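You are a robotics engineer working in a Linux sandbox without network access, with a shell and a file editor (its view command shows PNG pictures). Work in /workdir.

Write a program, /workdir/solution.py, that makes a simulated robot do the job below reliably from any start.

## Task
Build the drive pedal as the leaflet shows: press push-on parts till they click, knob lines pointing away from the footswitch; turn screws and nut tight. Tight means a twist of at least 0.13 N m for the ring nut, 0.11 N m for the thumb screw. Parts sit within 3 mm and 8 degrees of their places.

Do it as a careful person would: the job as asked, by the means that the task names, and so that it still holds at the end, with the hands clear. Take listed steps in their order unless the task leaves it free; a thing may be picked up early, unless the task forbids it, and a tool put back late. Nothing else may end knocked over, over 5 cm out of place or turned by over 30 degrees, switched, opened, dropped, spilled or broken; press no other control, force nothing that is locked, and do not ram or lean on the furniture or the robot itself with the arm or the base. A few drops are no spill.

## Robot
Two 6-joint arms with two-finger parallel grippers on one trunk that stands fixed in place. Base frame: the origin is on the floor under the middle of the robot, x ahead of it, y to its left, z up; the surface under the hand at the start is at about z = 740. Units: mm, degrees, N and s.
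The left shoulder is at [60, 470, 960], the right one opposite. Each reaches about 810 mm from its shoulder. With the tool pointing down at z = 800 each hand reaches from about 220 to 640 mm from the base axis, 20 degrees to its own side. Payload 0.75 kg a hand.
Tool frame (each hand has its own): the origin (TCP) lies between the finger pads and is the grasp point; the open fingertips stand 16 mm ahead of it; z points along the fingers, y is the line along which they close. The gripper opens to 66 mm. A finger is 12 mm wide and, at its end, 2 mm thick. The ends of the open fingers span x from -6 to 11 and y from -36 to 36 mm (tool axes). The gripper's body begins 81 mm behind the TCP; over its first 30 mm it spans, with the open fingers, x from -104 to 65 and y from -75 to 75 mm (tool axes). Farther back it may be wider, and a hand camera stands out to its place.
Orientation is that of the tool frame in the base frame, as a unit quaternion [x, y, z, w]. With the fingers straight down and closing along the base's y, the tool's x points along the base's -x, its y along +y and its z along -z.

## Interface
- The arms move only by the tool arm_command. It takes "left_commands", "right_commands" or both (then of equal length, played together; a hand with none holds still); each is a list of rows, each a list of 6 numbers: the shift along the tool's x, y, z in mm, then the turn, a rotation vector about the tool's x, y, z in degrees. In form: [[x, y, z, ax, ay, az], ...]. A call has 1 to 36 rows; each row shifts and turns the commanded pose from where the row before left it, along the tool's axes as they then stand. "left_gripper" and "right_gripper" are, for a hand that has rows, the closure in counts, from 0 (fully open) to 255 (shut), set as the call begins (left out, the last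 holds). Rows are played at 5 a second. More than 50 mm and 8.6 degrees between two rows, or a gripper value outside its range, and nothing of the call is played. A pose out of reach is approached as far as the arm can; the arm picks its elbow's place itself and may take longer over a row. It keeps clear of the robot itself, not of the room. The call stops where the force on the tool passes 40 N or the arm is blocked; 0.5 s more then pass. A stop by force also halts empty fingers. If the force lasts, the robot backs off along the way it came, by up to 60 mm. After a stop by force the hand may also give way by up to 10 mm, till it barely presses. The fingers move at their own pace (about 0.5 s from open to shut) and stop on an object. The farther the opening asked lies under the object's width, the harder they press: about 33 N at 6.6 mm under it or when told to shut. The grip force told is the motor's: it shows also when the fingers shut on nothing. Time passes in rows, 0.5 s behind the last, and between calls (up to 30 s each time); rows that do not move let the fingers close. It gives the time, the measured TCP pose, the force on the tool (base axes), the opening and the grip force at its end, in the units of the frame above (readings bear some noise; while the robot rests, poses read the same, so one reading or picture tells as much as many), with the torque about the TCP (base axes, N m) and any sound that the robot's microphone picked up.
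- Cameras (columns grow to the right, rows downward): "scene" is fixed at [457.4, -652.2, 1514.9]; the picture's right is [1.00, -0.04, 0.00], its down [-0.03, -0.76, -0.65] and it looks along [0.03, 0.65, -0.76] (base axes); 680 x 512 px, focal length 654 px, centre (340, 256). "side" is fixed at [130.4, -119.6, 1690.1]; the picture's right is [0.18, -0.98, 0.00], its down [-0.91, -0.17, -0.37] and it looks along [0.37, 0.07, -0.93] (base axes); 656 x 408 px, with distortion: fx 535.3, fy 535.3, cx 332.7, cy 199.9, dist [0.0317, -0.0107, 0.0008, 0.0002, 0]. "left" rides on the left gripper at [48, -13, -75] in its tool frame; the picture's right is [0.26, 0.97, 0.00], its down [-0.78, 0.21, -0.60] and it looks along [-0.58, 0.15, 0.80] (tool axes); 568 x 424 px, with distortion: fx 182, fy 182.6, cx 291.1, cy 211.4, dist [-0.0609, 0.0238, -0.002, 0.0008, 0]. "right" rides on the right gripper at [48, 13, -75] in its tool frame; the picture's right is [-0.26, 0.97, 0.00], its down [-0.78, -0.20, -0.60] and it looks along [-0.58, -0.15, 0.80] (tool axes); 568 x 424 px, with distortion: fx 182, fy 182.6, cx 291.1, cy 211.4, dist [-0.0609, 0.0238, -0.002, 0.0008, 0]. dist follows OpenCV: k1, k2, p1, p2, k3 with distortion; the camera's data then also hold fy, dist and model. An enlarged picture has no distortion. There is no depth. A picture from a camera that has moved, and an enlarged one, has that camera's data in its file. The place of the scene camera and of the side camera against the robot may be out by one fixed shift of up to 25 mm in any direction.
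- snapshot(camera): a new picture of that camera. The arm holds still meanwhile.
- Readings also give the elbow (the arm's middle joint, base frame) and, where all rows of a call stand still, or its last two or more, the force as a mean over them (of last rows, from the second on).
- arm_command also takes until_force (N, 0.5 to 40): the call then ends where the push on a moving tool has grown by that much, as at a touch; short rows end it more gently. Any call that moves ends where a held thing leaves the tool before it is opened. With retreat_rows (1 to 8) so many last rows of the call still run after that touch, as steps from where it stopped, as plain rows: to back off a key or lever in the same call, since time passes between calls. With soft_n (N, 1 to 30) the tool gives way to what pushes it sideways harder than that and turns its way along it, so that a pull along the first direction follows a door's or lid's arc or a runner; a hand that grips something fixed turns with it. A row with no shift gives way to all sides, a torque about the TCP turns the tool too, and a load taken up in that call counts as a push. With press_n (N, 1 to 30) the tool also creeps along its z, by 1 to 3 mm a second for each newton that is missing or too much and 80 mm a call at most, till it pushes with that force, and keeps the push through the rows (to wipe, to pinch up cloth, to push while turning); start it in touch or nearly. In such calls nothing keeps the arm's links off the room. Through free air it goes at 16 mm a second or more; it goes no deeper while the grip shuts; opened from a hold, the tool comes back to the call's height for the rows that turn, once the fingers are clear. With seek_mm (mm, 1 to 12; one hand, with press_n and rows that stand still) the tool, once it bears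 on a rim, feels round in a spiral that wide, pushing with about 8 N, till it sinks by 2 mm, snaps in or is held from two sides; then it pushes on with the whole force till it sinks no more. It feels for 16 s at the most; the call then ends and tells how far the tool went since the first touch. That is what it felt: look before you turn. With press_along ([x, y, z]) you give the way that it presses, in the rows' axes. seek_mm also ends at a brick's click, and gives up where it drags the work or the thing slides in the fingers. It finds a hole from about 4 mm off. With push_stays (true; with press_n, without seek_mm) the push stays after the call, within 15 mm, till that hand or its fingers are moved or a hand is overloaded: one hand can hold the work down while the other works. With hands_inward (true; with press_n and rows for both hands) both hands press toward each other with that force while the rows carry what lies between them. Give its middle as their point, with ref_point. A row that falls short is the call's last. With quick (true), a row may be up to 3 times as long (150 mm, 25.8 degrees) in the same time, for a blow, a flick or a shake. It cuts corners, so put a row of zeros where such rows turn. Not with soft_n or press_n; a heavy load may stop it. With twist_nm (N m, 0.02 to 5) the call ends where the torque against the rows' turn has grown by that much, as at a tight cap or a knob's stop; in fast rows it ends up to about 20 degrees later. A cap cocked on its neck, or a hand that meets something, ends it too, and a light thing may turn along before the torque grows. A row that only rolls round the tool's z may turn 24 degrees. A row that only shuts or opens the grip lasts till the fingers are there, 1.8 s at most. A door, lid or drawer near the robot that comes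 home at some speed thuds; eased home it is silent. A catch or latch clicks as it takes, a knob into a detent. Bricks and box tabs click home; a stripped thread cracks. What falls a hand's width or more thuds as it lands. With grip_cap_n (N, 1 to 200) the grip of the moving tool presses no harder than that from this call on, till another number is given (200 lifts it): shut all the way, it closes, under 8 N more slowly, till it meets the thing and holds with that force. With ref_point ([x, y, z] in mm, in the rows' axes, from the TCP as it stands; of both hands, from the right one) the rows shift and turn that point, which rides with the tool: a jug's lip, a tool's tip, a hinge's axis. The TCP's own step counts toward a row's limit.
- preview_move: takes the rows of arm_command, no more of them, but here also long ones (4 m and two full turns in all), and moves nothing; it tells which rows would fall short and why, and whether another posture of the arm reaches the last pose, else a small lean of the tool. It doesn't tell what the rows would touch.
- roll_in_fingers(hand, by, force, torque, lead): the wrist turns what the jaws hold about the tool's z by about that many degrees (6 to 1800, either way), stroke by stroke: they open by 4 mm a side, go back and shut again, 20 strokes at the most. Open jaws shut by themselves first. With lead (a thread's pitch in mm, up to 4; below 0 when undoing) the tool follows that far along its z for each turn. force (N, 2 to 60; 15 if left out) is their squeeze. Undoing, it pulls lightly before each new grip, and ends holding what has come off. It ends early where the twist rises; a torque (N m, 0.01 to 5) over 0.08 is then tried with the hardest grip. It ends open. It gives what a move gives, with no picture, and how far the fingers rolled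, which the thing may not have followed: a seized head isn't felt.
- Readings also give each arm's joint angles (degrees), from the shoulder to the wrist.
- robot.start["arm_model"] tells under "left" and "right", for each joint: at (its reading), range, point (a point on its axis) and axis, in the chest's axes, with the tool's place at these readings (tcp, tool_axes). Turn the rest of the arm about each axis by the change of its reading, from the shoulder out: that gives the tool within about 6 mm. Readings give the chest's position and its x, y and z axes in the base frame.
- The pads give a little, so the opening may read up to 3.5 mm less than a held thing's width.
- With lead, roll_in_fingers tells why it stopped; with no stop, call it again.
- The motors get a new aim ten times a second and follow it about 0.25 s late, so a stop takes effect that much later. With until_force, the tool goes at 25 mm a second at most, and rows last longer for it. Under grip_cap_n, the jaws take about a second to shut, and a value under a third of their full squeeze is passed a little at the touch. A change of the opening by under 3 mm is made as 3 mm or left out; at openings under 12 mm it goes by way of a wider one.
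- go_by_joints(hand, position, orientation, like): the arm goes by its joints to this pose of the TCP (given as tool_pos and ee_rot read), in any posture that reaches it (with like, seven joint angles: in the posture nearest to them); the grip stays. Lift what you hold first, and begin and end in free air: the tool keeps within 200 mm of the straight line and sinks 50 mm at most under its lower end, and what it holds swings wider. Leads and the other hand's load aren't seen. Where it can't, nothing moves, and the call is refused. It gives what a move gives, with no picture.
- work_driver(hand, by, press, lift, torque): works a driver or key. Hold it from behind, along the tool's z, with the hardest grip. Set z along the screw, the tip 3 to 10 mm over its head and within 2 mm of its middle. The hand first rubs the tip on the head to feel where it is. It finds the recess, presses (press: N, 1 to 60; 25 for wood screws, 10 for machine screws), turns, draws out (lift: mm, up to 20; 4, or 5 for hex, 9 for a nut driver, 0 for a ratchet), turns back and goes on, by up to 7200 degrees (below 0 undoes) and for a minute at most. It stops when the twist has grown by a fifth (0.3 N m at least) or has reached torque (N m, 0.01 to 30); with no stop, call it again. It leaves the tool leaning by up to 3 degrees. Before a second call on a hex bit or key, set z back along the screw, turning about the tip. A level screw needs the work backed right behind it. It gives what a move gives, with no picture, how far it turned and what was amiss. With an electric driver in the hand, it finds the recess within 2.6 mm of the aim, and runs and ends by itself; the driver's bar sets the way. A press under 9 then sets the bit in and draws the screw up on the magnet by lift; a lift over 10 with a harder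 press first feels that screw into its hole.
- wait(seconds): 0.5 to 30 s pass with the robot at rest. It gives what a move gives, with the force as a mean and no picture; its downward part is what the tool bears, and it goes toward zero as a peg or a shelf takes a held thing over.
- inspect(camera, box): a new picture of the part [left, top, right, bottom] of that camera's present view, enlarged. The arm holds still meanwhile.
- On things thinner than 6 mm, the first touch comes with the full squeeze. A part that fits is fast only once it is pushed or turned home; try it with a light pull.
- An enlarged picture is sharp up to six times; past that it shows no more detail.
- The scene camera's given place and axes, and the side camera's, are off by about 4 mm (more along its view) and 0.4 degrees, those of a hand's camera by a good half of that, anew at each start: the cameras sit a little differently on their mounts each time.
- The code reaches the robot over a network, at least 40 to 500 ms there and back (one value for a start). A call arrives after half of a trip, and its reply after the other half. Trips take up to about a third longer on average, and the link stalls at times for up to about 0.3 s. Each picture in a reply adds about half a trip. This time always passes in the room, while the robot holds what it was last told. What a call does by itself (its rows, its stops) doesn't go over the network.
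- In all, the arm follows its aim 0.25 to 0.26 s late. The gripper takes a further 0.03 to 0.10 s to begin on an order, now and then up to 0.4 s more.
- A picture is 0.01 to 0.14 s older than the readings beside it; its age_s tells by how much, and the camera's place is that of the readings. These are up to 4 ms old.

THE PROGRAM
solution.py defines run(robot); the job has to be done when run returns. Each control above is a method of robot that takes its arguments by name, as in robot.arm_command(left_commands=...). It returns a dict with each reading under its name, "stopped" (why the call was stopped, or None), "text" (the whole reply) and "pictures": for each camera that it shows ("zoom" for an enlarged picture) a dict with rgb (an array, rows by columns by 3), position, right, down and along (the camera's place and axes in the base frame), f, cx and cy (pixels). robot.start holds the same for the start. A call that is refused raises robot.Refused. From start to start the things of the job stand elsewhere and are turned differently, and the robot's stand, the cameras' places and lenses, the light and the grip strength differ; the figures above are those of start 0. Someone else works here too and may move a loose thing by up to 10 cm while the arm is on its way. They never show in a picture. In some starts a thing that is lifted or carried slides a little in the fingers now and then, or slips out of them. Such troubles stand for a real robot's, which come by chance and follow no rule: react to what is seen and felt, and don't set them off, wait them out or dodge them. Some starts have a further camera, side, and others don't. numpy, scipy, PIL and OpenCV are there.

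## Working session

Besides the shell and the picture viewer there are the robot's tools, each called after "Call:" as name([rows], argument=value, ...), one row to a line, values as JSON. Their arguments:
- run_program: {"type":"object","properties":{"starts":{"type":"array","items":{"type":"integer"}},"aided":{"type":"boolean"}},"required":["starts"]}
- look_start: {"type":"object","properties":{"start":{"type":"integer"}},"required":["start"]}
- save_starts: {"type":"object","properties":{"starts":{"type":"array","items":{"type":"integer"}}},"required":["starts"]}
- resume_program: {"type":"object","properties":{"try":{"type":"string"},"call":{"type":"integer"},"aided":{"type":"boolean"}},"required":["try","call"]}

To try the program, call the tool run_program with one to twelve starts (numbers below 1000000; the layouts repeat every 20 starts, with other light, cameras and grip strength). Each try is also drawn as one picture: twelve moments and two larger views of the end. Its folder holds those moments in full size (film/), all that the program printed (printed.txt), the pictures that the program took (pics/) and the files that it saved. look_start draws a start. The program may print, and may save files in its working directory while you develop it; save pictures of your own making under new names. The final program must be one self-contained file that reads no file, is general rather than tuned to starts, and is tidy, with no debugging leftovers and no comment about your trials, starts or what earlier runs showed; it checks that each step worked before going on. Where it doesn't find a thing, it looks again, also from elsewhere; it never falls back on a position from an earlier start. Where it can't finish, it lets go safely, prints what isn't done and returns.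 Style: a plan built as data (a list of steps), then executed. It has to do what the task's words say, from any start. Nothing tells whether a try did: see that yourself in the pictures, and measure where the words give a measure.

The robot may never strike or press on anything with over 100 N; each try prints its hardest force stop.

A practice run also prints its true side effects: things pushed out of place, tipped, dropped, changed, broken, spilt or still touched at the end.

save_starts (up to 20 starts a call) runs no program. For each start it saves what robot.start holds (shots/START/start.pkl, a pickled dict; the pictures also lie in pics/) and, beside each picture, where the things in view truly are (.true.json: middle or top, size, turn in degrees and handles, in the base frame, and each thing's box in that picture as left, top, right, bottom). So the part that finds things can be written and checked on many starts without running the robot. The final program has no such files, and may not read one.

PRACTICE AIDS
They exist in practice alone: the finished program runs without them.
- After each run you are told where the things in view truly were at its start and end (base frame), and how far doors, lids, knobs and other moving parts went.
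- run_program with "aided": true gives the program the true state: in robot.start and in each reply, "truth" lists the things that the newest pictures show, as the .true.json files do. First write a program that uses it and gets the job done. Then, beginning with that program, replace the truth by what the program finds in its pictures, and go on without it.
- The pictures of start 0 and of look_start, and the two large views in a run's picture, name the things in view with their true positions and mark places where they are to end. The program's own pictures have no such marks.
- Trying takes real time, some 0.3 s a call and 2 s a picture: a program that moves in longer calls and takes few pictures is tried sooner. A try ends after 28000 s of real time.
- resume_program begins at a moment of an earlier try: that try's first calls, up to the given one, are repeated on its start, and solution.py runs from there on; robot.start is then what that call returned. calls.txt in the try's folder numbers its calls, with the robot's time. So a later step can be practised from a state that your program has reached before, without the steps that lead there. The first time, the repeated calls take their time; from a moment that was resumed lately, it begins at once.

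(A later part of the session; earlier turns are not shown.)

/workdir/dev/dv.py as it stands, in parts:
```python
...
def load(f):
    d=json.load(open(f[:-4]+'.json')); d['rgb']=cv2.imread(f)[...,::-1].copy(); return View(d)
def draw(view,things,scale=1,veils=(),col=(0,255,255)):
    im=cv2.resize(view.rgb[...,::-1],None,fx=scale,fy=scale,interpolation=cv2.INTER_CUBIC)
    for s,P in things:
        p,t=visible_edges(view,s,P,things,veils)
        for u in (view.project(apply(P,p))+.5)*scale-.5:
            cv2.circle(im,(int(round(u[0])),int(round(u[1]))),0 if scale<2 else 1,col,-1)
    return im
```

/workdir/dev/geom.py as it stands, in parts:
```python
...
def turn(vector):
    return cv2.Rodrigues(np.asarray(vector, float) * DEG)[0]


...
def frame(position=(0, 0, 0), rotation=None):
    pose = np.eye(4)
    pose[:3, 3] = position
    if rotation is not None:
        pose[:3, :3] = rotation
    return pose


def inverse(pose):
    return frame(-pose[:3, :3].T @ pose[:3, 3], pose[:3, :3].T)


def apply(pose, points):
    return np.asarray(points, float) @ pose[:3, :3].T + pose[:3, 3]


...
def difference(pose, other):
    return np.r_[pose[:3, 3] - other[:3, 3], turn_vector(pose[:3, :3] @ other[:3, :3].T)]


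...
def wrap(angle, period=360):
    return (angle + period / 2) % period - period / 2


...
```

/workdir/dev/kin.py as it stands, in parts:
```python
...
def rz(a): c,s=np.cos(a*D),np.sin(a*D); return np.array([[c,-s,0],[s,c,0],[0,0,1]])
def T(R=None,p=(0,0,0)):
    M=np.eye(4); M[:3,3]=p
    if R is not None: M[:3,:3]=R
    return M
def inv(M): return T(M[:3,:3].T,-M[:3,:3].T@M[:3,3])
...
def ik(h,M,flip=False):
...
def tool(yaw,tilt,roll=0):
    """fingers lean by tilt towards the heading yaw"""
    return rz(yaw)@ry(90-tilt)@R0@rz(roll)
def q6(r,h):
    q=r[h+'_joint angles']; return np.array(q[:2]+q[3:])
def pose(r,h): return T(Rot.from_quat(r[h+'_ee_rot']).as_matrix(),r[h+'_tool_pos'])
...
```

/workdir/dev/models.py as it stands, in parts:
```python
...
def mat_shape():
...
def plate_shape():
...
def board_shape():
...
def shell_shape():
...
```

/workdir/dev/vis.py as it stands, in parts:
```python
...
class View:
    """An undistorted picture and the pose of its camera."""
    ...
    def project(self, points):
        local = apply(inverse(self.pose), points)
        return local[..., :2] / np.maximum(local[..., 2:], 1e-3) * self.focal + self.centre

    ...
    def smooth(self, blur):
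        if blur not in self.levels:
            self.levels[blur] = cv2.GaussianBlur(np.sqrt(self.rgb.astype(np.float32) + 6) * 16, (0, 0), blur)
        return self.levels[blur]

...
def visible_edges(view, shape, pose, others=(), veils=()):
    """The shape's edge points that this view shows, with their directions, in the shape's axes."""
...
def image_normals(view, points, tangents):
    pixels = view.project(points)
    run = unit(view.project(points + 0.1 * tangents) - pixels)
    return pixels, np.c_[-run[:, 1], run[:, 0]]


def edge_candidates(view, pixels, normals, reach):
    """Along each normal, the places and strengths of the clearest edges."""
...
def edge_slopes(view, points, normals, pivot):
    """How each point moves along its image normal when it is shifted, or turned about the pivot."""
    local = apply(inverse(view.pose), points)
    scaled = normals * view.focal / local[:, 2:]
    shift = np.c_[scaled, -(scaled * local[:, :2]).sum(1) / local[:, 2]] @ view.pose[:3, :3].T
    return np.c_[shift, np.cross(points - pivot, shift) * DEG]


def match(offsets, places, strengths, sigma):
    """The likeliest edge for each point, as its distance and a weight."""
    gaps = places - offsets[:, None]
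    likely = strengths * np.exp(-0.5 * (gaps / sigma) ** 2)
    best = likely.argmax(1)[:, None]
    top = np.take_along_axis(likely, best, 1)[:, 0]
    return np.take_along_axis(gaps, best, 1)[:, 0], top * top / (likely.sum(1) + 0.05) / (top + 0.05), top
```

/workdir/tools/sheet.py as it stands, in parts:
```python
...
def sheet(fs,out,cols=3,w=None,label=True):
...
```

```bash
cd /workdir && cat dev/shape.py dev/models.py dev/vis.py dev/dv.py dev/arm0.py solution.py
```

```text
from geom import *


class Shape:
    """A rigid thing as the edges that a camera sees of it and the solids that hide other edges."""

    def __init__(self):
        self.points, self.tangents = np.zeros((0, 3)), np.zeros((0, 3))
        self.mantles = np.zeros((0, 5))
        self.rods, self.blocks = np.zeros((0, 5)), np.zeros((0, 6))
        self.tags, self.mtags, self.tag = [], [], ''  # DEV

    def edge(self, points, tangents):
        self.points = np.vstack([self.points, points])
        self.tangents = np.vstack([self.tangents, np.broadcast_to(tangents, points.shape)])
        self.tags += [self.tag] * len(points)  # DEV
        return self

    def line(self, a, b, spacing=2.0):
        a, b = np.array(a, float), np.array(b, float)
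        count = max(2, int(norm(b - a) / spacing))
        return self.edge(a + np.outer((np.arange(count) + 0.5) / count, b - a), unit(b - a))

    def circle(self, x, y, z, radius):
        self.tag = f'circle {x},{y},{z},{radius}'  # DEV
        angles = np.linspace(0, 2 * np.pi, int(np.clip(radius * 6, 14, 44)), endpoint=False)
        c, s = np.cos(angles), np.sin(angles)
        return self.edge(np.c_[x + radius * c, y + radius * s, z + 0 * c], np.c_[-s, c, 0 * c])

    def rod(self, x, y, radius, low, high, bevel=0.0, foot=True, top=True):
        """An upright cylinder with a bevelled top."""
        count = max(2, int((high - low - bevel) / 1.2))
        levels = low + (np.arange(count) + 0.5) / count * (high - low - bevel)
        self.mantles = np.vstack([self.mantles] + [[x, y, z, radius, side] for z in levels for side in (1, -1)])
        self.mtags += [f'mantle {x},{y},{low}-{high},{radius}'] * (2 * count)  # DEV
        self.rods = np.vstack([self.rods, [x, y, radius, low, high - bevel]])
        if foot:
            self.circle(x, y, low, radius)
        if top:
            self.circle(x, y, high - bevel, radius)
        if top and bevel:
            self.circle(x, y, high, radius - bevel)
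            self.rods = np.vstack([self.rods, [x, y, radius - bevel, low, high]])
        return self

    def block(self, x0, x1, y0, y1, low, high, corner=0.0, foot=True, spacing=2.0):
        """A box whose upright edges are rounded."""
        self.blocks = np.vstack([self.blocks, [x0, y0, low, x1, y1, high]])
        for z in (low, high) if foot else (high,):
            for y in (y0, y1) if x1 - x0 > 3 else ():
                self.tag = f'line y={y} z={z} x{x0}'  # DEV
                self.line((x0 + corner, y, z), (x1 - corner, y, z), spacing)
            for x in (x0, x1) if y1 - y0 > 3 else ():
                self.tag = f'line x={x} z={z} y{y0}'  # DEV
                self.line((x, y0 + corner, z), (x, y1 - corner, z), spacing)
        return self

    def outline(self, eye):
        """Edge points and their directions, with the cylinders' sides as seen from the eye."""
        towards = eye[:2] - self.mantles[:, :2]
        distance = np.linalg.norm(towards, axis=1) + 1e-9
        radius, side = self.mantles[:, 3], self.mantles[:, 4]
        angle = np.arctan2(towards[:, 1], towards[:, 0]) + side * np.arccos(np.minimum(radius / distance, 1))
        sides = self.mantles[:, :3] + np.c_[radius * np.cos(angle), radius * np.sin(angle), 0 * angle]
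        return np.vstack([self.points, sides]), np.vstack([self.tangents, np.tile(EZ, (len(sides), 1))])

    def hides(self, points, eye, grow=-0.15):
        """Which of the points lie behind one of the solids."""
        ray = eye - points
        ray = np.where(np.abs(ray) < 1e-9, 1e-9, ray)
        hidden = np.zeros(len(points), bool)
        if len(self.blocks):
            a = (self.blocks[None, :, :3] - grow - points[:, None]) / ray[:, None]
            b = (self.blocks[None, :, 3:] + grow - points[:, None]) / ray[:, None]
            enter, leave = np.minimum(a, b).max(2), np.maximum(a, b).min(2)
            hidden |= (np.maximum(enter, 0) < np.minimum(leave, 1)).any(1)
        if len(self.rods):
            x, y = points[:, :1] - self.rods[:, 0], points[:, 1:2] - self.rods[:, 1]
            flat = (ray[:, :2] ** 2).sum(1, keepdims=True)
            middle = -(x * ray[:, :1] + y * ray[:, 1:2]) / flat
            square = middle ** 2 - (x * x + y * y - (self.rods[:, 2] + grow) ** 2) / flat
            half = np.sqrt(np.maximum(square, 0))
            a = (self.rods[:, 3] - grow - points[:, 2:]) / ray[:, 2:]
            b = (self.rods[:, 4] + grow - points[:, 2:]) / ray[:, 2:]
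            enter = np.maximum(np.maximum(middle - half, np.minimum(a, b)), 0)
            leave = np.minimum(np.minimum(middle + half, np.maximum(a, b)), 1)
            hidden |= (enter < leave).any(1)
        return hidden
from shape import *

RACK_HOLES = [(85, -70 - 38 * i) for i in range(6)]
SCREW_HOLES = [(15, -203), (15, -249)]
POTS = [(26, 0), (47, -14.5), (47, 14.5)]


def mat_shape():
    s = Shape().block(-115, 115, -280, 280, -9, -0.4, 10, spacing=4)
    for sign in (-1, 1):
        s.block(sign * 106 - 5, sign * 106 + 5, -15, 15, 0, 4.5, 1, foot=False)
        for side in (-1, 1):
            s.block(sign * 70 - 10, sign * 70 + 10, side * 37 - 5, side * 37 + 5, 0, 5.6, 1, foot=False)
    s.block(72, 98, -275, -55, 0, 12, 2, spacing=3).block(2, 28, -264, -188, 0, 13.9, 2, spacing=3)
    for x, y in RACK_HOLES:
        s.circle(x, y, 12.1, 2.6)
    for x, y in SCREW_HOLES:
        s.circle(x, y, 14, 2.85)
    return s


def plate_shape():
    s = Shape().block(-100, 100, -31, 31, 0, 6.8, 5, foot=False)
    for x in (-90, 90):
        s.circle(x, 0, 6.85, 2.8)
    for x, y in [(-37, -19), (-37, 19), (2, -9), (2, 9), (68, -19), (68, 19), (72, 0)]:
        s.rod(x, y, 3.45, 7.2, 13, 0.5)
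    for x, y in [(-37, 19), (72, 0)]:
        s.rod(x, y, 1.75, 13, 21, 0.7, foot=False)
    for x in (-77.3, -48.7):
        s.block(x - 0.75, x + 0.75, -16, 16, 7.1, 11.5)
    return s.block(-74, -52, -26.5, -25.05, 7.1, 20).block(-74, -52, 25.05, 26.5, 7.1, 12.8)


def board_shape():
    s = Shape().block(-61, 61, -25, 25, 0, 2, 2, foot=False)
    for x in (-26, -1):
        for y in (-18, 0, 18):
            s.rod(x, y, 5.52, 2.3, 6.9).circle(x, y, 7.1, 2.5)
    s.circle(57, 0, 2, 2.13).circle(-52, 19, 2, 2.13)
    s.rod(-49, 0, 9, 2.4, 25, 0.6).rod(-49, 0, 5.9, 25.1, 37.5, 0.5).rod(-49, 0, 4.4, 37.5, 48.8, 0.9, foot=False)
    for x, y in POTS:
        s.rod(x, y, 6.9, 2.4, 15.8, 0.5).rod(x, y, 2.96, 15.8, 40.8, 0.95, foot=False)
    return s


def shell_shape():
    s = Shape().block(-80.8, 80.8, -29, 29, 0, 33.8, 4)
    for sign in (-1, 1):
        s.block(sign * 90 - 9, sign * 90 + 9, -15, 15, 0, 2.5, 2, foot=False).circle(sign * 90, 0, 2.6, 3.25)
    s.circle(-34, 0, 33.9, 6.37).circle(-11, 0, 33.9, 4.2)
    for x, y in POTS:
        s.circle(x + 15, y, 33.9, 3.6)
    return s
from shape import *


class View:
    """An undistorted picture and the pose of its camera."""

    def __init__(self, picture, pose=None):
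        self.rgb = picture['rgb']
        self.height, self.width = self.rgb.shape[:2]
        self.focal = np.array([picture['f'], picture.get('fy', picture['f'])], float)
        self.centre = np.array([picture['cx'], picture['cy']], float) - 0.5
        u, _, v = np.linalg.svd(np.array([picture['right'], picture['down'], picture['along']], float).T)
        self.told = frame(picture['position'], u @ v)
        self.pose = self.told if pose is None else pose
        self.levels = {}

    def project(self, points):
        local = apply(inverse(self.pose), points)
        return local[..., :2] / np.maximum(local[..., 2:], 1e-3) * self.focal + self.centre

    def rays(self, pixels):
        flat = (np.asarray(pixels, float) - self.centre) / self.focal
        return np.concatenate([flat, np.ones_like(flat[..., :1])], -1) @ self.pose[:3, :3].T

    def on_level(self, pixels, z):
        rays = self.rays(pixels)
        return self.pose[:3, 3] + rays * (z - self.pose[2, 3]) / rays[..., 2:]

    def inside(self, pixels, margin=4):
        return ((pixels > margin) & (pixels < np.array([self.width, self.height]) - 1 - margin)).all(-1)

    def smooth(self, blur):
        if blur not in self.levels:
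            self.levels[blur] = cv2.GaussianBlur(np.sqrt(self.rgb.astype(np.float32) + 6) * 16, (0, 0), blur)
        return self.levels[blur]

    def sample(self, pixels, blur):
        pixels = pixels.astype(np.float32)
        return cv2.remap(self.smooth(blur), pixels[..., 0], pixels[..., 1], cv2.INTER_LINEAR,
                         borderMode=cv2.BORDER_REPLICATE)


def visible_edges(view, shape, pose, others=(), veils=()):
    """The shape's edge points that this view shows, with their directions, in the shape's axes."""
    eye = apply(inverse(pose), view.pose[:3, 3])
    points, tangents = shape.outline(eye)
    keep = np.flatnonzero(view.inside(view.project(apply(pose, points))))
    keep = keep[~shape.hides(points[keep], eye)]
    for things, grow in ((others, -0.15), (veils, 1.0)):
        for other, other_pose in things:
            if other is not shape or other_pose is not pose:
                back = inverse(other_pose)
                keep = keep[~other.hides(apply(back @ pose, points[keep]), apply(back, view.pose[:3, 3]), grow)]
    view.keep = keep  # DEV
    return points[keep], tangents[keep]


def image_normals(view, points, tangents):
    pixels = view.project(points)
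    run = unit(view.project(points + 0.1 * tangents) - pixels)
    return pixels, np.c_[-run[:, 1], run[:, 0]]


def edge_candidates(view, pixels, normals, reach):
    """Along each normal, the places and strengths of the clearest edges."""
    stride = max(1.0, reach / 12)
    blur = 0.7 if stride < 1.3 else round(0.6 * stride * 2) / 2
    count = int(reach / stride) + 2
    steps = np.arange(-count, count + 1) * stride
    line = pixels[:, None] + steps[None, :, None] * normals[:, None]
    aside = np.c_[normals[:, 1], -normals[:, 0]][:, None] * 1.5 * stride
    rows = [view.sample(line + k * aside, blur) for k in (-1, 0, 1)]
    profile = sum(rows) / 3
    slope = np.linalg.norm(profile[:, 2:] - profile[:, :-2], axis=2)
    cross = np.linalg.norm(rows[2] - rows[0], axis=2)[:, 2:-2] / 1.5
    before, here, after = slope[:, :-2], slope[:, 1:-1], slope[:, 2:]
    peak = (here > before) & (here >= after) & (cross < 0.7 * here) & view.inside(line[:, 2:-2], 1)
    places = steps[2:-2] + stride * 0.5 * (before - after) / np.minimum(before - 2 * here + after, -1e-6)
    strength = np.where(peak, here, 0)
    best = np.argsort(-strength, axis=1)[:, :5]
    strength = np.take_along_axis(strength, best, 1)
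    return np.take_along_axis(places, best, 1), strength ** 2 / (strength ** 2 + 14.0 ** 2)


def edge_slopes(view, points, normals, pivot):
    """How each point moves along its image normal when it is shifted, or turned about the pivot."""
    local = apply(inverse(view.pose), points)
    scaled = normals * view.focal / local[:, 2:]
    shift = np.c_[scaled, -(scaled * local[:, :2]).sum(1) / local[:, 2]] @ view.pose[:3, :3].T
    return np.c_[shift, np.cross(points - pivot, shift) * DEG]


def match(offsets, places, strengths, sigma):
    """The likeliest edge for each point, as its distance and a weight."""
    gaps = places - offsets[:, None]
    likely = strengths * np.exp(-0.5 * (gaps / sigma) ** 2)
    best = likely.argmax(1)[:, None]
    top = np.take_along_axis(likely, best, 1)[:, 0]
    return np.take_along_axis(gaps, best, 1)[:, 0], top * top / (likely.sum(1) + 0.05) / (top + 0.05), top
from vis import *
import json,glob
def load(f):
    d=json.load(open(f[:-4]+'.json')); d['rgb']=cv2.imread(f)[...,::-1].copy(); return View(d)
def draw(view,things,scale=1,veils=(),col=(0,255,255)):
    im=cv2.resize(view.rgb[...,::-1],None,fx=scale,fy=scale,interpolation=cv2.INTER_CUBIC)
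    for s,P in things:
        p,t=visible_edges(view,s,P,things,veils)
        for u in (view.project(apply(P,p))+.5)*scale-.5:
            cv2.circle(im,(int(round(u[0])),int(round(u[1]))),0 if scale<2 else 1,col,-1)
    return im
from kin import *
class Bot:
    def __init__(s,robot):
        s.robot=robot; s.r=robot.start
        s.cmd={h:pose(s.r,h) for h in SH}
    def show(s,h,tag=''):
        r=s.r; M=pose(r,h); c=s.cmd[h]
        print(tag,r['clock'],'p',M[:3,3],'err',np.round(M[:3,3]-c[:3,3],1),np.round(rv(M[:3,:3]@c[:3,:3].T),1),'F',r[h+'_wrist_force'],'M',r[h+'_moment'],'gap',r[h+'_finger_gap'],r[h+'_finger_force'],r['stopped'])
    def rows(s,A,B,step=40,ang=8):
        n=int(np.ceil(max(np.linalg.norm(B[:3,3]-A[:3,3])/step,np.linalg.norm(rv(A[:3,:3].T@B[:3,:3]))/ang,1e-6)))
        w=rv(A[:3,:3].T@B[:3,:3]); out=[];P=A
        for i in range(1,n+1):
            N=T(A[:3,:3]@Rv(w*i/n),A[:3,3]+(B[:3,3]-A[:3,3])*i/n)
            d=inv(P)@N; out.append([float(x) for x in list(d[:3,3])+list(rv(d[:3,:3]))]); P=N
        return out
    def move(s,h,B,step=40,ang=8,grip=None,hold=0,**kw):
        rows=s.rows(s.cmd[h],B,step,ang)+[[0]*6]*hold
        if grip is not None: kw[h+'_gripper']=grip
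        for i in range(0,len(rows),36):
            s.r=s.robot.arm_command(**{h+'_commands':rows[i:i+36]},**kw)
            if s.r['stopped']: break
        s.cmd[h]=B.copy()
        return s.r
    def grip(s,h,g,n=4,**kw): return s.move(h,s.cmd[h],grip=g,hold=n-1,**kw)
    def zoom(s,cam,X,z=6):
        p=s.robot.start['pictures'][cam]; H,W=p['rgb'].shape[:2]
        d=np.array(X,float)-p['position']; zz=d@p['along']
        u,v=p['cx']+p['f']*(d@p['right'])/zz, p['cy']+p['f']*(d@p['down'])/zz
        return s.robot.inspect(camera=cam,box=[u-W/z/2,v-H/z/2,u+W/z/2,v+H/z/2])
    def hz(s,h,z=2,c=(291,200)):
        W,H=568,424
        return s.robot.inspect(camera=h,box=[c[0]-W/z/2,c[1]-H/z/2,c[0]+W/z/2,c[1]+H/z/2])
    def truth(s,cam='scene'):
        r=s.robot.snapshot(camera=cam); t=r['truth']
        t=t['things'] if isinstance(t,dict) else t
        return t
import sys,pickle; sys.path.insert(0,'/workdir/dev')
from arm0 import *
def run(robot):
    b=Bot(robot)
    b.cmd['right']=T(tool(90,45),(400,-20,950));b.cmd['left']=T(tool(-90,45),(400,60,1000))
    log=[]
    def shot(tag,h,z,c=(291,200)):
        r=b.hz(h,z,c); log.append((tag,h,r['pictures']['zoom'],b.r,b.cmd[h]))
    b.move('left',T(tool(-90,45),(400,200,1000)))
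    for g in (0,128,215,255):
        b.move('right',b.cmd['right'],grip=g,hold=3); b.show('right'); shot(f'finger{g}','right',1.2); shot(f'finger{g}','right',3,(291,180))
    b.move('left',T(tool(-90,40),(400,10,1010)),grip=0)
    for roll in (90,0,-90):
        b.move('right',T(tool(90,90,roll),(400,30,930)),grip=128); b.show('right'); shot(f'other{roll}','left',1.6,(291,140))
    rng=np.random.default_rng(0)
    b.move('left',T(tool(0,0),(300,300,1000)))
    b.move('right',T(tool(0,0),(330,-100,930)),grip=0)
    for h,o in (('right','left'),('left','right')):
        for i in range(22):
            while 1:
                s=SG[h]
                p=np.array([rng.uniform(280,440),rng.uniform(-200,40) if s>0 else rng.uniform(-80,150),rng.uniform(835,900)])
                yaw=s*40+rng.uniform(-60,60); M=T(tool(yaw,rng.uniform(0,25) if i%2 else 0,rng.uniform(-100,100) if i%3==0 else 0),p)
                q=ik(h,M)
                if q is not None and (q>LO+5).all() and (q<HI-5).all(): break
            b.move(h,M,hold=1); shot('pose',h,1.6,(291,150))
        b.move(h,T(tool(0,0),(300,-300*s,1000)))
    pickle.dump(log,open('log.pkl','wb'))
```

View /workdir/start0/pics/000_scene.png

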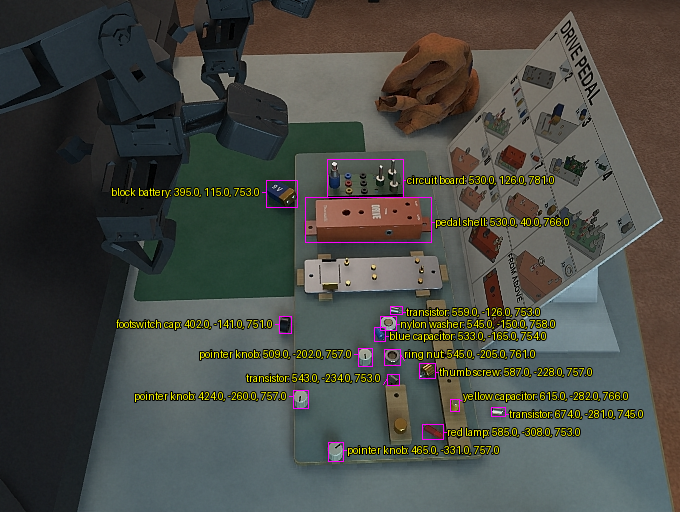

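```bash
cd /workdir && ls runs/009_start5/pics | head -80 | tr '\n' ' '; cat tools/sheet.py; cat tools/geofit.py; python - <<'E'
import pickle
L=pickle.load(open('runs/009_start5/log.pkl','rb'))
print(len(L)); t,h,p,r,c=L[20]; print({k:(v if k!='rgb' else v.shape) for k,v in p.items()}); print(r['text'])
E
```

```text
031_zoom.json 031_zoom.png 033_zoom.json 033_zoom.png 035_zoom.json 035_zoom.png 036_zoom.json 036_zoom.png 039_zoom.json 039_zoom.png 040_zoom.json 040_zoom.png 042_zoom.json 042_zoom.png 043_zoom.json 043_zoom.png 047_zoom.json 047_zoom.png 050_zoom.json 050_zoom.png 052_zoom.json 052_zoom.png 058_zoom.json 058_zoom.png 060_zoom.json 060_zoom.png 063_zoom.json 063_zoom.png 066_zoom.json 066_zoom.png 068_zoom.json 068_zoom.png 070_zoom.json 070_zoom.png 073_zoom.json 073_zoom.png 076_zoom.json 076_zoom.png 078_zoom.json 078_zoom.png 081_zoom.json 081_zoom.png 083_zoom.json 083_zoom.png 085_zoom.json 085_zoom.png 088_zoom.json 088_zoom.png 090_zoom.json 090_zoom.png 093_zoom.json 093_zoom.png 095_zoom.json 095_zoom.png 098_zoom.json 098_zoom.png 100_zoom.json 100_zoom.png 102_zoom.json 102_zoom.png 105_zoom.json 105_zoom.png 107_zoom.json 107_zoom.png 109_zoom.json 109_zoom.png 113_zoom.json 113_zoom.png 115_zoom.json 115_zoom.png 118_zoom.json 118_zoom.png 120_zoom.json 120_zoom.png 122_zoom.json 122_zoom.png 125_zoom.json 125_zoom.png 127_zoom.json 127_zoom.png import cv2,glob,numpy as np,sys
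def sheet(fs,out,cols=3,w=None,label=True):
    ims=[]
    for f in fs:
        i=cv2.imread(f) if isinstance(f,str) else f.copy()
        if w: i=cv2.resize(i,(w,int(i.shape[0]*w/i.shape[1])),interpolation=cv2.INTER_AREA if w<i.shape[1] else cv2.INTER_CUBIC)
        if label and isinstance(f,str): cv2.putText(i,f.split('/')[-1][:-4],(4,16),0,0.5,(0,255,255),1)
        ims.append(i)
    H=max(i.shape[0] for i in ims); W=max(i.shape[1] for i in ims)
    rows=(len(ims)+cols-1)//cols
    m=np.zeros((rows*H,cols*W,3),np.uint8)
    for k,i in enumerate(ims):
        m[k//cols*H:k//cols*H+i.shape[0],k%cols*W:k%cols*W+i.shape[1]]=i
    cv2.imwrite(out,m)
if __name__=='__main__':
    cols=int(sys.argv[1]); w=int(sys.argv[2])
    sheet(sys.argv[3:],'/workdir/view/s.png',cols,w or None)
import sys; sys.path.insert(0,'/workdir/dev'); sys.path.insert(0,'/workdir/tools')
from dv import *
from models import *
from sheet import sheet
import pickle,os,collections
def things():
    M=frame((530,-60,749))
    return [(mat_shape(),M),(plate_shape(),M.copy()),(shell_shape(),M@frame((0,100,0))),(board_shape(),M@frame((0,186,8)))]
def groups():
    G={}
    for run in ['003_start5','006_start0','006_start1','006_start8','006_start12']:
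        for f in sorted(glob.glob(f'/workdir/runs/{run}/pics/*zoom.png')):
            v=load(f); v.f=f; G.setdefault((run,tuple(np.round(v.told[:3,3],-1))),[]).append(v)
    return G
def coarse(vs,th):
    best=[]
    tot=0
    g=np.arange(-36,36.1,1.0); dx,dy=np.meshgrid(g,g); sc=np.zeros(dx.size)
    for v in vs:
        I=v.smooth(2.5); gx=cv2.Sobel(I,-1,1,0)/8; gy=cv2.Sobel(I,-1,0,1)/8
        for s,P in th:
            p,t=visible_edges(v,s,P,th); p=p[::4];t=t[::4]
            if len(p)==0: continue
            u,n=image_normals(v,apply(P,p),t@P[:3,:3].T); z=apply(inverse(v.pose),apply(P,p))[:,2]
            U=(u[:,None]+np.c_[dx.ravel(),dy.ravel()][None]*(v.focal[0]/z)[:,None,None]).astype(np.float32)
            a=cv2.remap(gx,U[...,0],U[...,1],1)*n[:,0,None,None]+cv2.remap(gy,U[...,0],U[...,1],1)*n[:,1,None,None]
            a=np.linalg.norm(a,axis=2); sc+=(a/(a+3)).sum(0)
    k=sc.argmax(); d=-(vs[0].pose[:3,0]*dx.ravel()[k]+vs[0].pose[:3,1]*dy.ravel()[k])
    for v in vs: v.pose=shifted(v.pose,d)
def fit(vs,th,sched):
    piv=np.array([530,-20,760.])
    for reach in sched:
        L=[]
        for v in vs:
            for s,P in th:
                p,t=visible_edges(v,s,P,th)
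                if len(p)==0: continue
                X=apply(P,p); u,n=image_normals(v,X,t@P[:3,:3].T)
                L.append((edge_slopes(v,X,n,piv),)+edge_candidates(v,u,n,reach))
        J,pl,st=[np.vstack(a) for a in zip(*L)]; x=np.zeros(6)
        for sg in np.geomspace(reach/2,max(reach/5,.8),6):
            g,w,top=match(J@x,pl,st,sg); x+=np.linalg.solve(J.T@(J*w[:,None])+np.eye(6)*1e-2,J.T@(w*g))
        C=frame(piv+x[:3],turn(x[3:]))@frame(-piv)
        for v in vs: v.pose=inverse(C)@v.pose
    return top.mean()
if __name__=='__main__':
    th=things(); G=groups()
    cache=pickle.load(open('/tmp/geo.pkl','rb')) if os.path.exists('/tmp/geo.pkl') else {}
    for k,vs in G.items():
        if k in cache:
            for v in vs: v.pose=cache[k]
            q=fit(vs,th,[5,3])
        else:
            coarse(vs,th); q=fit(vs,th,[24,16,10,6,4,3])
        cache[k]=vs[0].pose; print(k[0],round(q,2),np.round(difference(vs[0].pose,vs[0].told),1))
    pickle.dump(cache,open('/tmp/geo.pkl','wb'))
    R=collections.defaultdict(list)
    for k,vs in G.items():
        for v in vs:
            for i,(s,P) in enumerate(th):
                p,t=visible_edges(v,s,P,th)
                if len(p)==0: continue
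                tags=np.array(s.tags+s.mtags)[v.keep]
                X=apply(P,p); u,n=image_normals(v,X,t@P[:3,:3].T); J=edge_slopes(v,X,n,X)[:,:3]; pl,st=edge_candidates(v,u,n,6)
                for tg in set(tags):
                    m=tags==tg
                    if tg[0] in 'cm':
                        c=np.array([float(a) for a in tg.split()[1].split(',')[:2]]); out=unit(np.c_[p[m,:2]-c,0*p[m,0]])
                        R[i,tg].append((np.c_[J[m],(J[m]*out).sum(1)],pl[m],st[m]))
                    else: R[i,tg].append((np.c_[J[m],0*J[m,0]],pl[m],st[m]))
    for (i,tg),L in sorted(R.items()):
        if str(i) not in sys.argv[1]: continue
        J,pl,st=[np.vstack(a) for a in zip(*L)]; x=np.zeros(4)
        for sg in np.geomspace(3,.8,20):
            g,w,top=match(J@x,pl,st,sg); x+=np.linalg.solve(J.T@(J*w[:,None])+np.eye(4)*3,J.T@(w*g))
        print(i,tg,len(J),'%.2f'%top.mean(),' '.join('%.2f'%a for a in x))
    vs=list(G.values())
    sheet([draw(v,th) for v in (vs[0][0],vs[0][2],vs[0][7],vs[1][1],vs[1][3],vs[3][7])],'/workdir/view/s.png',3)
55
{'position': array([ 450.9, -164.1,  928.7]), 'right': array([-0.7783, -0.6019,  0.179 ]), 'down': array([-0.062 ,  0.3573,  0.9319]), 'along': array([-0.6248,  0.7142, -0.3154]), 'f': 279.5, 'cx': 284.9, 'cy': 306.6, 'age_s': 0.123, 'rgb': (421, 568, 3)}
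clock: 105.6
left_tool_pos: [299.1, 299.0, 999.2]
left_ee_rot: [0.002, 1.0, -0.002, -0.002]
left_wrist_force: [2.4, -1.3, -0.7]
left_moment: [-0.01, 0.0, -0.03]
left_finger_gap: 66.0
left_finger_force: 0.0
left_joint angles: [35.4, -10.9, 0.0, 113.8, 0.3, 77.2, 35.1]
left_elbow: [62.0, 469.1, 1265.9]
right_tool_pos: [394.8, -101.8, 896.3]
right_ee_rot: [0.892, -0.33, -0.295, -0.092]
right_wrist_force: [10.9, 7.5, -1.8]
right_moment: [-0.17, 0.18, 0.12]
right_finger_gap: 66.0
right_finger_force: 0.0
right_joint angles: [34.7, 39.3, 0.0, 69.5, 34.2, 84.6, -112.1]
right_elbow: [254.1, -335.9, 1154.0]
right joints allow a turn about the tool's z of: [280.0, -60.0]
chest position: [0.1, 0.0, 960.0]
chest axes: [[1.0, 0.0, 0.0], [0.0, 1.0, 0.0], [0.0, 0.0, 1.0]]
```

```bash
cd /workdir && python - <<'E'
import pickle,sys,cv2
sys.path.insert(0,'tools')
from sheet import sheet
L=pickle.load(open('runs/009_start5/log.pkl','rb'))
sheet([l[2]['rgb'][...,::-1] for l in L[:11]],'view/s.png',4,480)
sheet([l[2]['rgb'][...,::-1] for l in L[11:23]],'view/s2.png',4,480)
E
```

```text
(no output)
```

View /workdir/view/s.png

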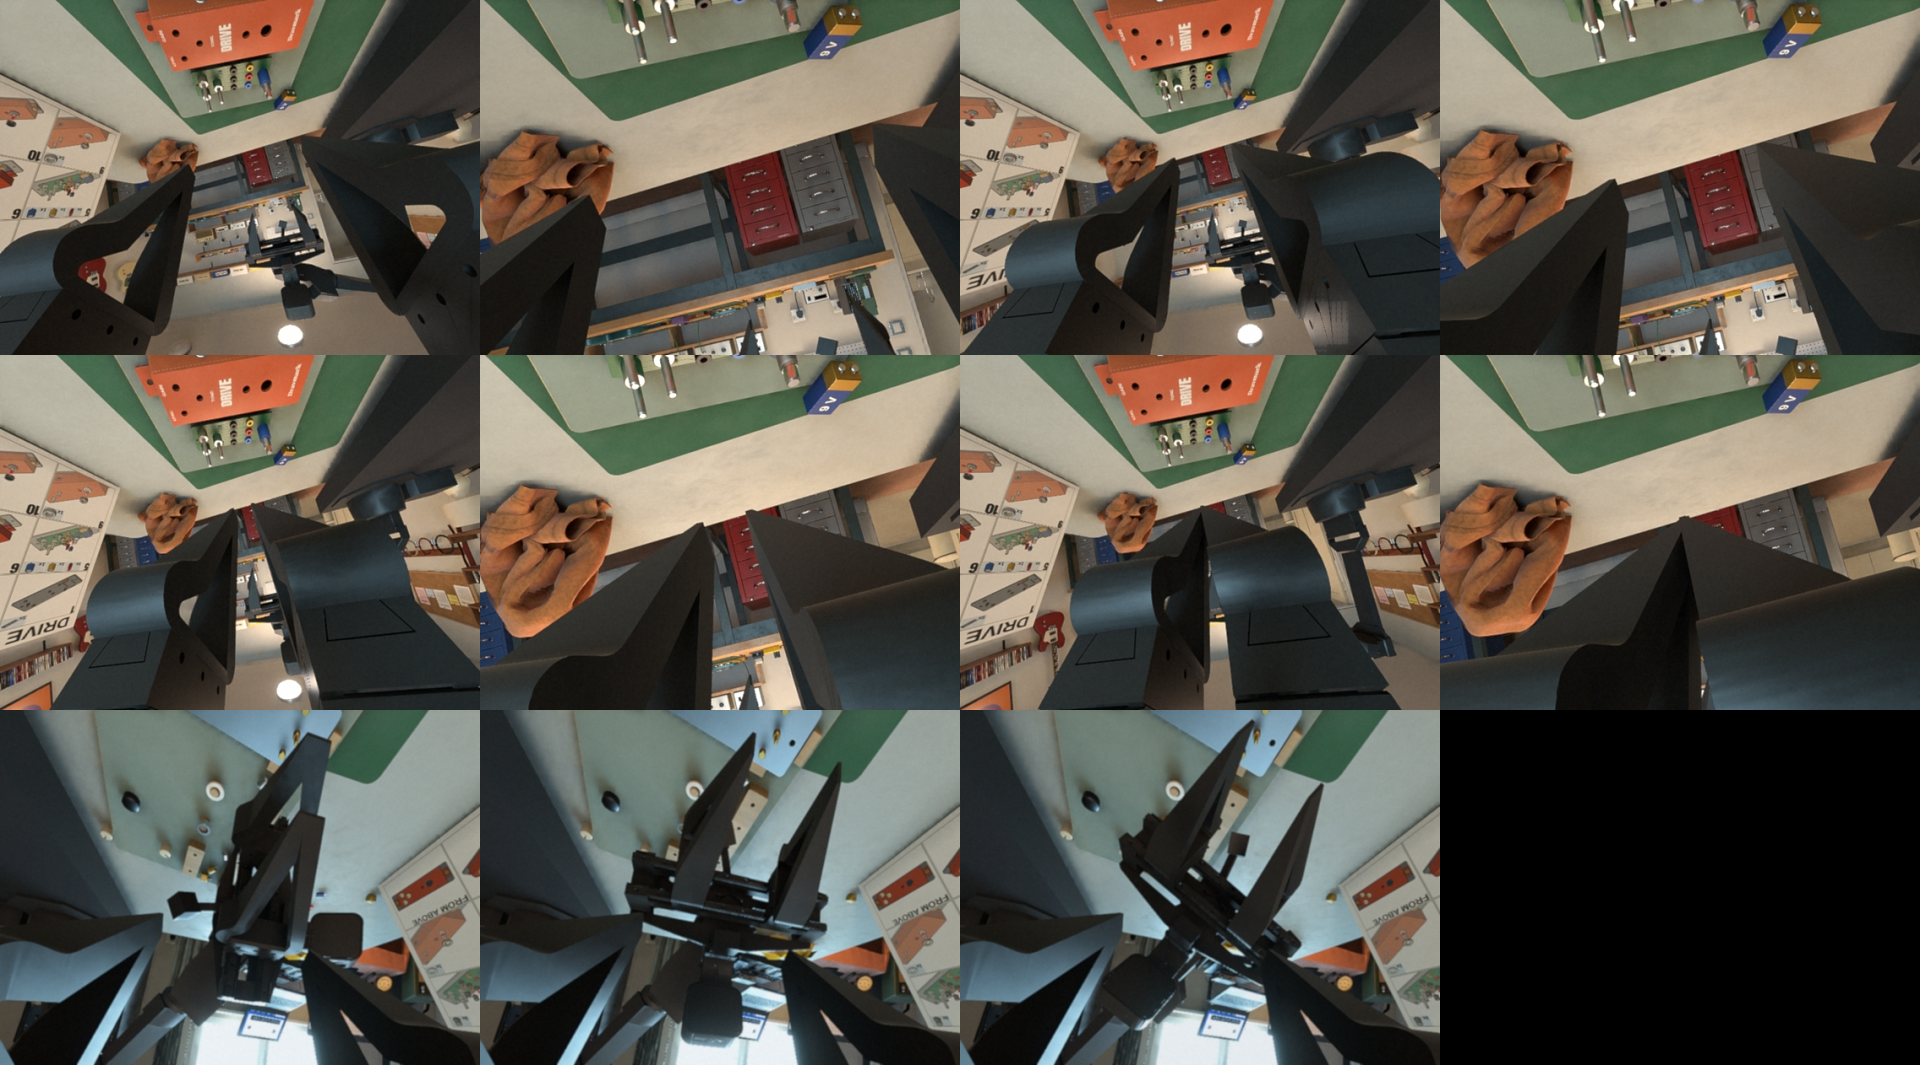

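View /workdir/view/s2.png

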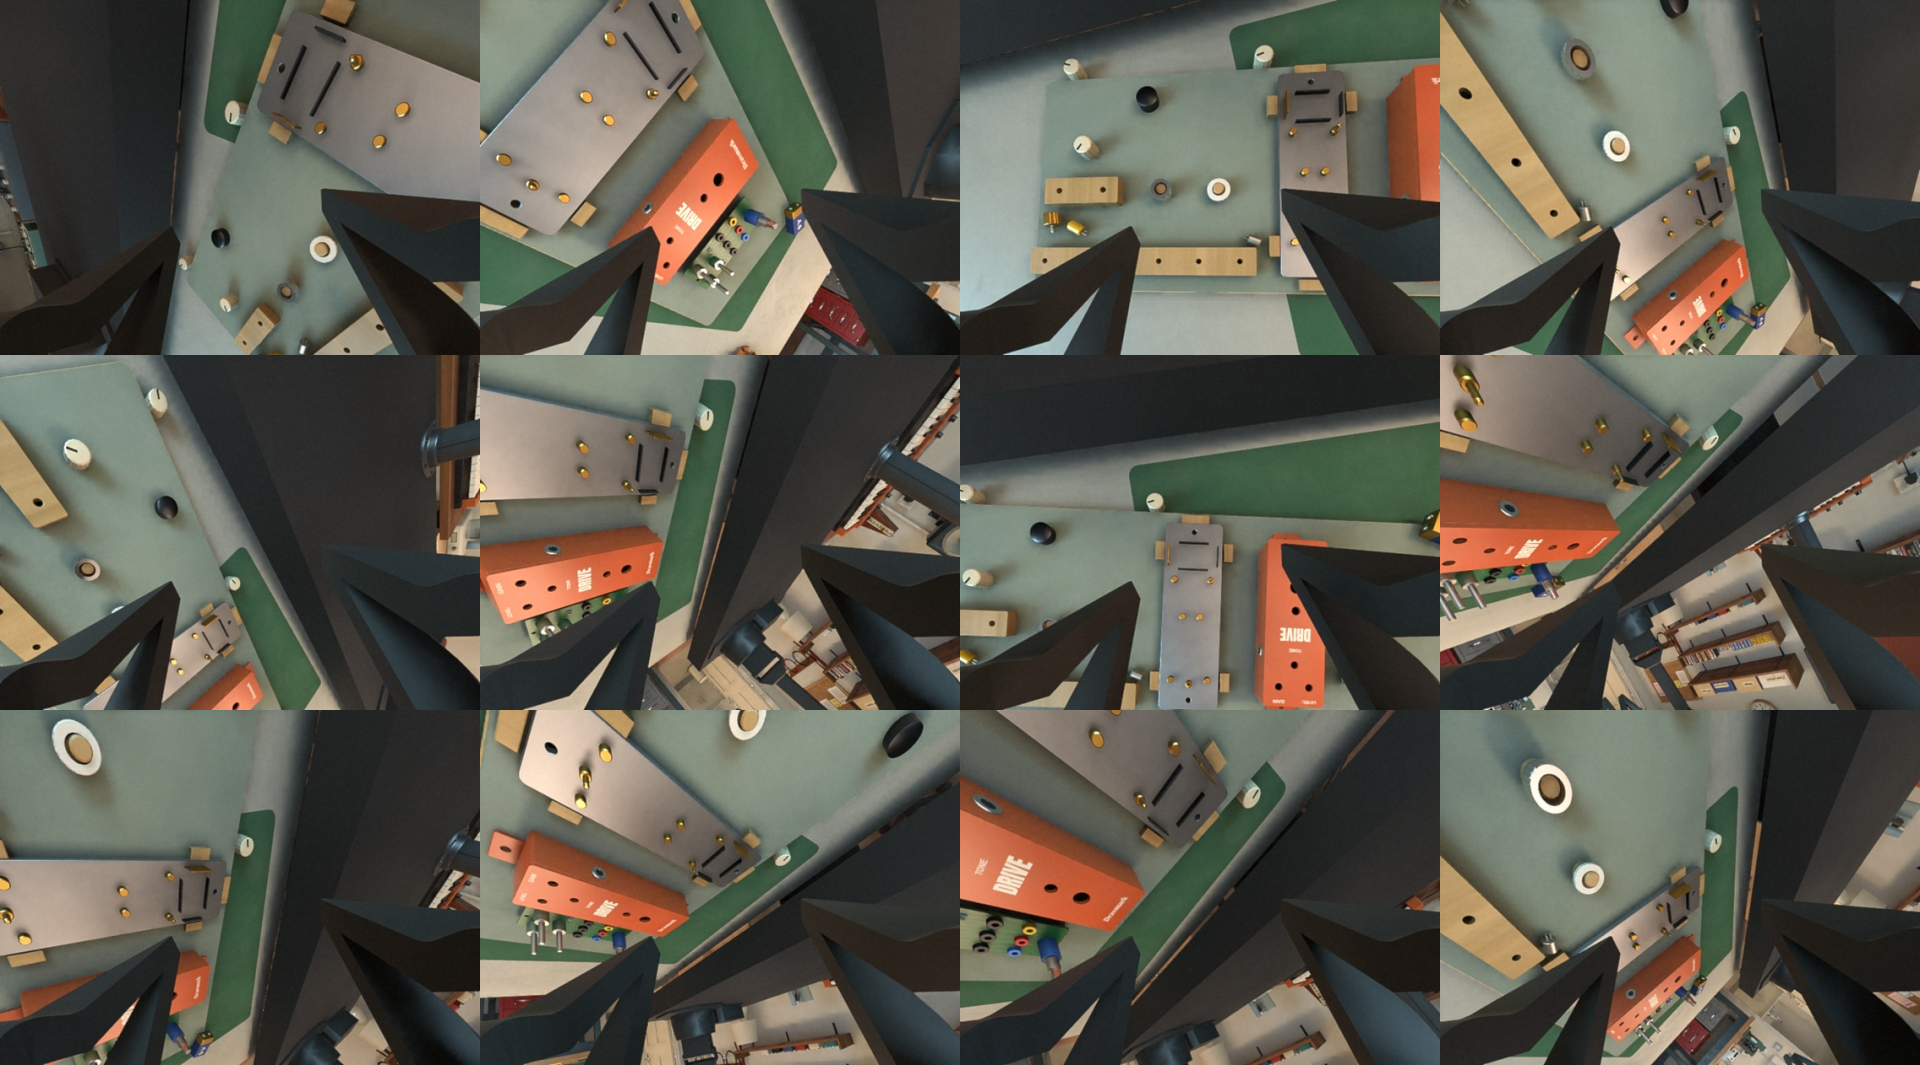

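```bash
cd /workdir && cat >> dev/vis.py <<'E'


def edge_map(view, spread):
    """For eight directions, how near each pixel is to a clear edge of that direction (0 to 1)."""
    if ('edges', spread) not in view.levels:
        if 'thin' not in view.levels:
            image = view.smooth(1.0)
            gx, gy = cv2.Sobel(image, -1, 1, 0), cv2.Sobel(image, -1, 0, 1)
            xx, yy, xy = [cv2.transform(a, np.ones((1, 3))) for a in (gx * gx, gy * gy, gx * gy)]
            angle, size = 0.5 * np.arctan2(2 * xy, xx - yy), np.sqrt(xx + yy)
            ridge = cv2.Canny((size * np.cos(angle)).astype(np.int16), (size * np.sin(angle)).astype(np.int16),
                              22, 45, L2gradient=True) > 0
            view.levels['thin'] = [cv2.distanceTransform((~(ridge & (np.abs(wrap(angle / DEG - 22.5 * k, 180)) < 22)))
                                                         .astype(np.uint8), cv2.DIST_L2, 3) for k in range(8)]
        near = np.exp(-0.5 * np.square(np.array(view.levels['thin']) / spread))
        near[:, [0, -1]] = near[:, :, [0, -1]] = 0.2
        view.levels['edges', spread] = near
    return view.levels['edges', spread]


def edge_scores(view, pixels, normals, spread):
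    """How well each of these outline points lies on an edge of its direction."""
    kind = np.rint(np.arctan2(normals[..., 1], normals[..., 0]) / (22.5 * DEG)).astype(int) % 8
    u = np.clip(pixels[..., 0] + 0.5, 0, view.width - 1).astype(int)
    v = np.clip(pixels[..., 1] + 0.5, 0, view.height - 1).astype(int)
    return edge_map(view, spread)[kind, v, u]
E
cat > tools/handfit.py <<'E'
import sys; sys.path.insert(0,'/workdir/dev'); sys.path.insert(0,'/workdir/tools')
from dv import *
from models import *
from sheet import sheet
import kin,pickle,time
rng=np.random.default_rng(0)
L=[l for l in pickle.load(open('/workdir/runs/009_start5/log.pkl','rb')) if l[0]=='pose']
M=frame((365,-39,749),rz(-11.5))
th=[(mat_shape(),M),(plate_shape(),M.copy()),(shell_shape(),M@frame((0,100,0))),(board_shape(),M@frame((0,186,8)))]
def mask(h,u):
    # fingers open, zoom 1.6
    m=np.zeros((421,568),np.uint8)
    P=[np.array([(205,262),(217,285),(200,421),(0,421),(0,375)]),np.array([(375,218),(568,225),(568,421),(470,421),(375,252)])]
    for p in P:
        if h=='left': p=p*[-1,1]+[568,0]
        cv2.fillPoly(m,[p.astype(np.int32)],1)
    m=cv2.dilate(m,np.ones((15,15)))
    u=np.clip(u,0,[567,420]).astype(int)
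    return m[u[:,1],u[:,0]]>0
def pts(v,h,th):
    X=[];Tn=[]
    for s,P in th:
        p,t=visible_edges(v,s,P,th); X.append(apply(P,p)); Tn.append(t@P[:3,:3].T)
    X=np.vstack(X);Tn=np.vstack(Tn); k=~mask(h,v.project(X))
    return X[k],Tn[k]
def search(v,h,piv,sig):
    X,Tn=pts(v,h,th); k=rng.permutation(len(X))[:250]; X=X[k];Tn=Tn[k]
    u,n=image_normals(v,X,Tn)
    Ju=edge_slopes(v,X,np.tile([1.,0],(len(X),1)),piv); Jv=edge_slopes(v,X,np.tile([0,1.],(len(X),1)),piv)
    x=rng.normal(size=(3000,6))*sig
    for spread,s in ((8,.35),(5,.2),(4,.12),(3,.08),(2,.05),(2,0)):
        sc=edge_scores(v,np.stack([u[:,0]+x@Ju.T,u[:,1]+x@Jv.T],-1),n,spread).mean(1)-0.002*((x/sig)**2).sum(1)
        top=np.argsort(-sc)[:40]; best=x[top[0]]
        x=np.repeat(x[top],30,0); x[1:]+=rng.normal(size=(len(x)-1,6))*sig*s
    C=frame(piv+best[:3],turn(best[3:]))@frame(-piv); v.pose=inverse(C)@v.pose
def fit(v,h,th,sched,piv):
    for reach in sched:
        X,Tn=pts(v,h,th); u,n=image_normals(v,X,Tn); J=edge_slopes(v,X,n,piv); pl,st=edge_candidates(v,u,n,reach); x=np.zeros(6)
        for sg in np.geomspace(reach/2,max(reach/5,.7),6):
            g,w,top=match(J@x,pl,st,sg); H=J.T@(J*w[:,None])+np.eye(6)*1e-1; x+=np.linalg.solve(H,J.T@(w*g))
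        C=frame(piv+x[:3],turn(x[3:]))@frame(-piv); v.pose=inverse(C)@v.pose
    return top.mean(),H,len(X)
if __name__=='__main__':
    out=[];ims=[]
    for tag,h,p,r,c in L:
        v=View(p); tool=kin.pose(r,h); t0=time.time(); best=None
        for k in range(2):
            v.pose=v.told.copy()
            search(v,h,tool[:3,3],np.array([6,6,6,3,3,3.])); q,H,n=fit(v,h,th,[10,6,4,3,3],tool[:3,3])
            if best is None or q>best[0]: best=(q,v.pose,H)
        q,v.pose,H=best
        true=v.pose@inverse(v.told)@tool
        d=difference(true,tool); R=tool[:3,:3]
        print(h,'%.2f'%q,n,np.round(d[:3],1),np.round(R.T@d[3:],1),np.round(kin.ik(h,true)-kin.q6(r,h),1),np.round(np.sqrt(np.diag(np.linalg.inv(H))).max(),2))
        out.append((h,v.pose,v.told,H,q,r,c)); ims.append(draw(v,th))
    pickle.dump(out,open('/tmp/hand.pkl','wb')); sheet(ims[:6]+ims[22:28],'/workdir/view/s.png',4,480); print(time.time()-t0)
E
python tools/handfit.py
```

```text
right 0.53 920 [ 7.2 -2.3 12.8] [2.7 1.8 0.9] [-1.3  2.4 -5.8  2.3  5.8  2.1] 0.16
right 0.48 2756 [ 8.2 -9.2  4.7] [-3.3  2.1 -0.1] [-2.   3.8 -7.1  2.5  6.6  0.4] 0.17
right 0.51 1280 [ 6.  -6.  11.3] [-0.1  3.   0.7] [-1.2  3.8 -8.3  2.4  6.9  2.7] 0.16
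right 0.49 2341 [ 9.2 -4.9  3.3] [-3.3  0.3 -0.6] [-1.5  3.9 -6.9  2.2  5.6  0.2] 0.18
right 0.60 960 [ 8.8 -6.5  9.6] [-3.   0.   0.9] [-1.9  1.4 -2.9  1.6  4.1  0.6] 0.39
right 0.48 1213 [12.2 -7.1  2.8] [-3.2 -1.5 -0.7] [-1.7  5.5 -9.5  3.2  6.4  2. ] 0.25Traceback (most recent call last):
  File "/workdir/tools/handfit.py", line 54, in <module>
    print(h,'%.2f'%q,n,np.round(d[:3],1),np.round(R.T@d[3:],1),np.round(kin.ik(h,true)-kin.q6(r,h),1),np.round(np.sqrt(np.diag(np.linalg.inv(H))).max(),2))
                                                                        ~~~~~~~~~~~~~~^~~~~~~~~~~~
TypeError: unsupported operand type(s) for -: 'NoneType' and 'float'
```

```bash
cd /workdir && sed -i 's/,np.round(kin.ik(h,true)-kin.q6(r,h),1)//' tools/handfit.py && python tools/handfit.py | awk '{printf "%s %s | ", $1,$2} END {print}'
```

```text
right 0.53 | right 0.48 | right 0.51 | right 0.49 | right 0.60 | right 0.48 | right 0.49 | right 0.44 | right 0.49 | right 0.46 | right 0.51 | right 0.47 | right 0.52 | right 0.42 | right 0.50 | right 0.57 | right 0.51 | right 0.53 | right 0.52 | right 0.48 | right 0.57 | right 0.43 | left 0.36 | left 0.44 | left 0.37 | left 0.38 | left 0.43 | left 0.40 | left 0.40 | left 0.33 | left 0.40 | left 0.48 | left 0.47 | left 0.47 | left 0.43 | left 0.37 | left 0.38 | left 0.45 | left 0.36 | left 0.38 | left 0.44 | left 0.43 | left 0.35 | left 0.51 | 0.573096752166748  | 0.573096752166748
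```

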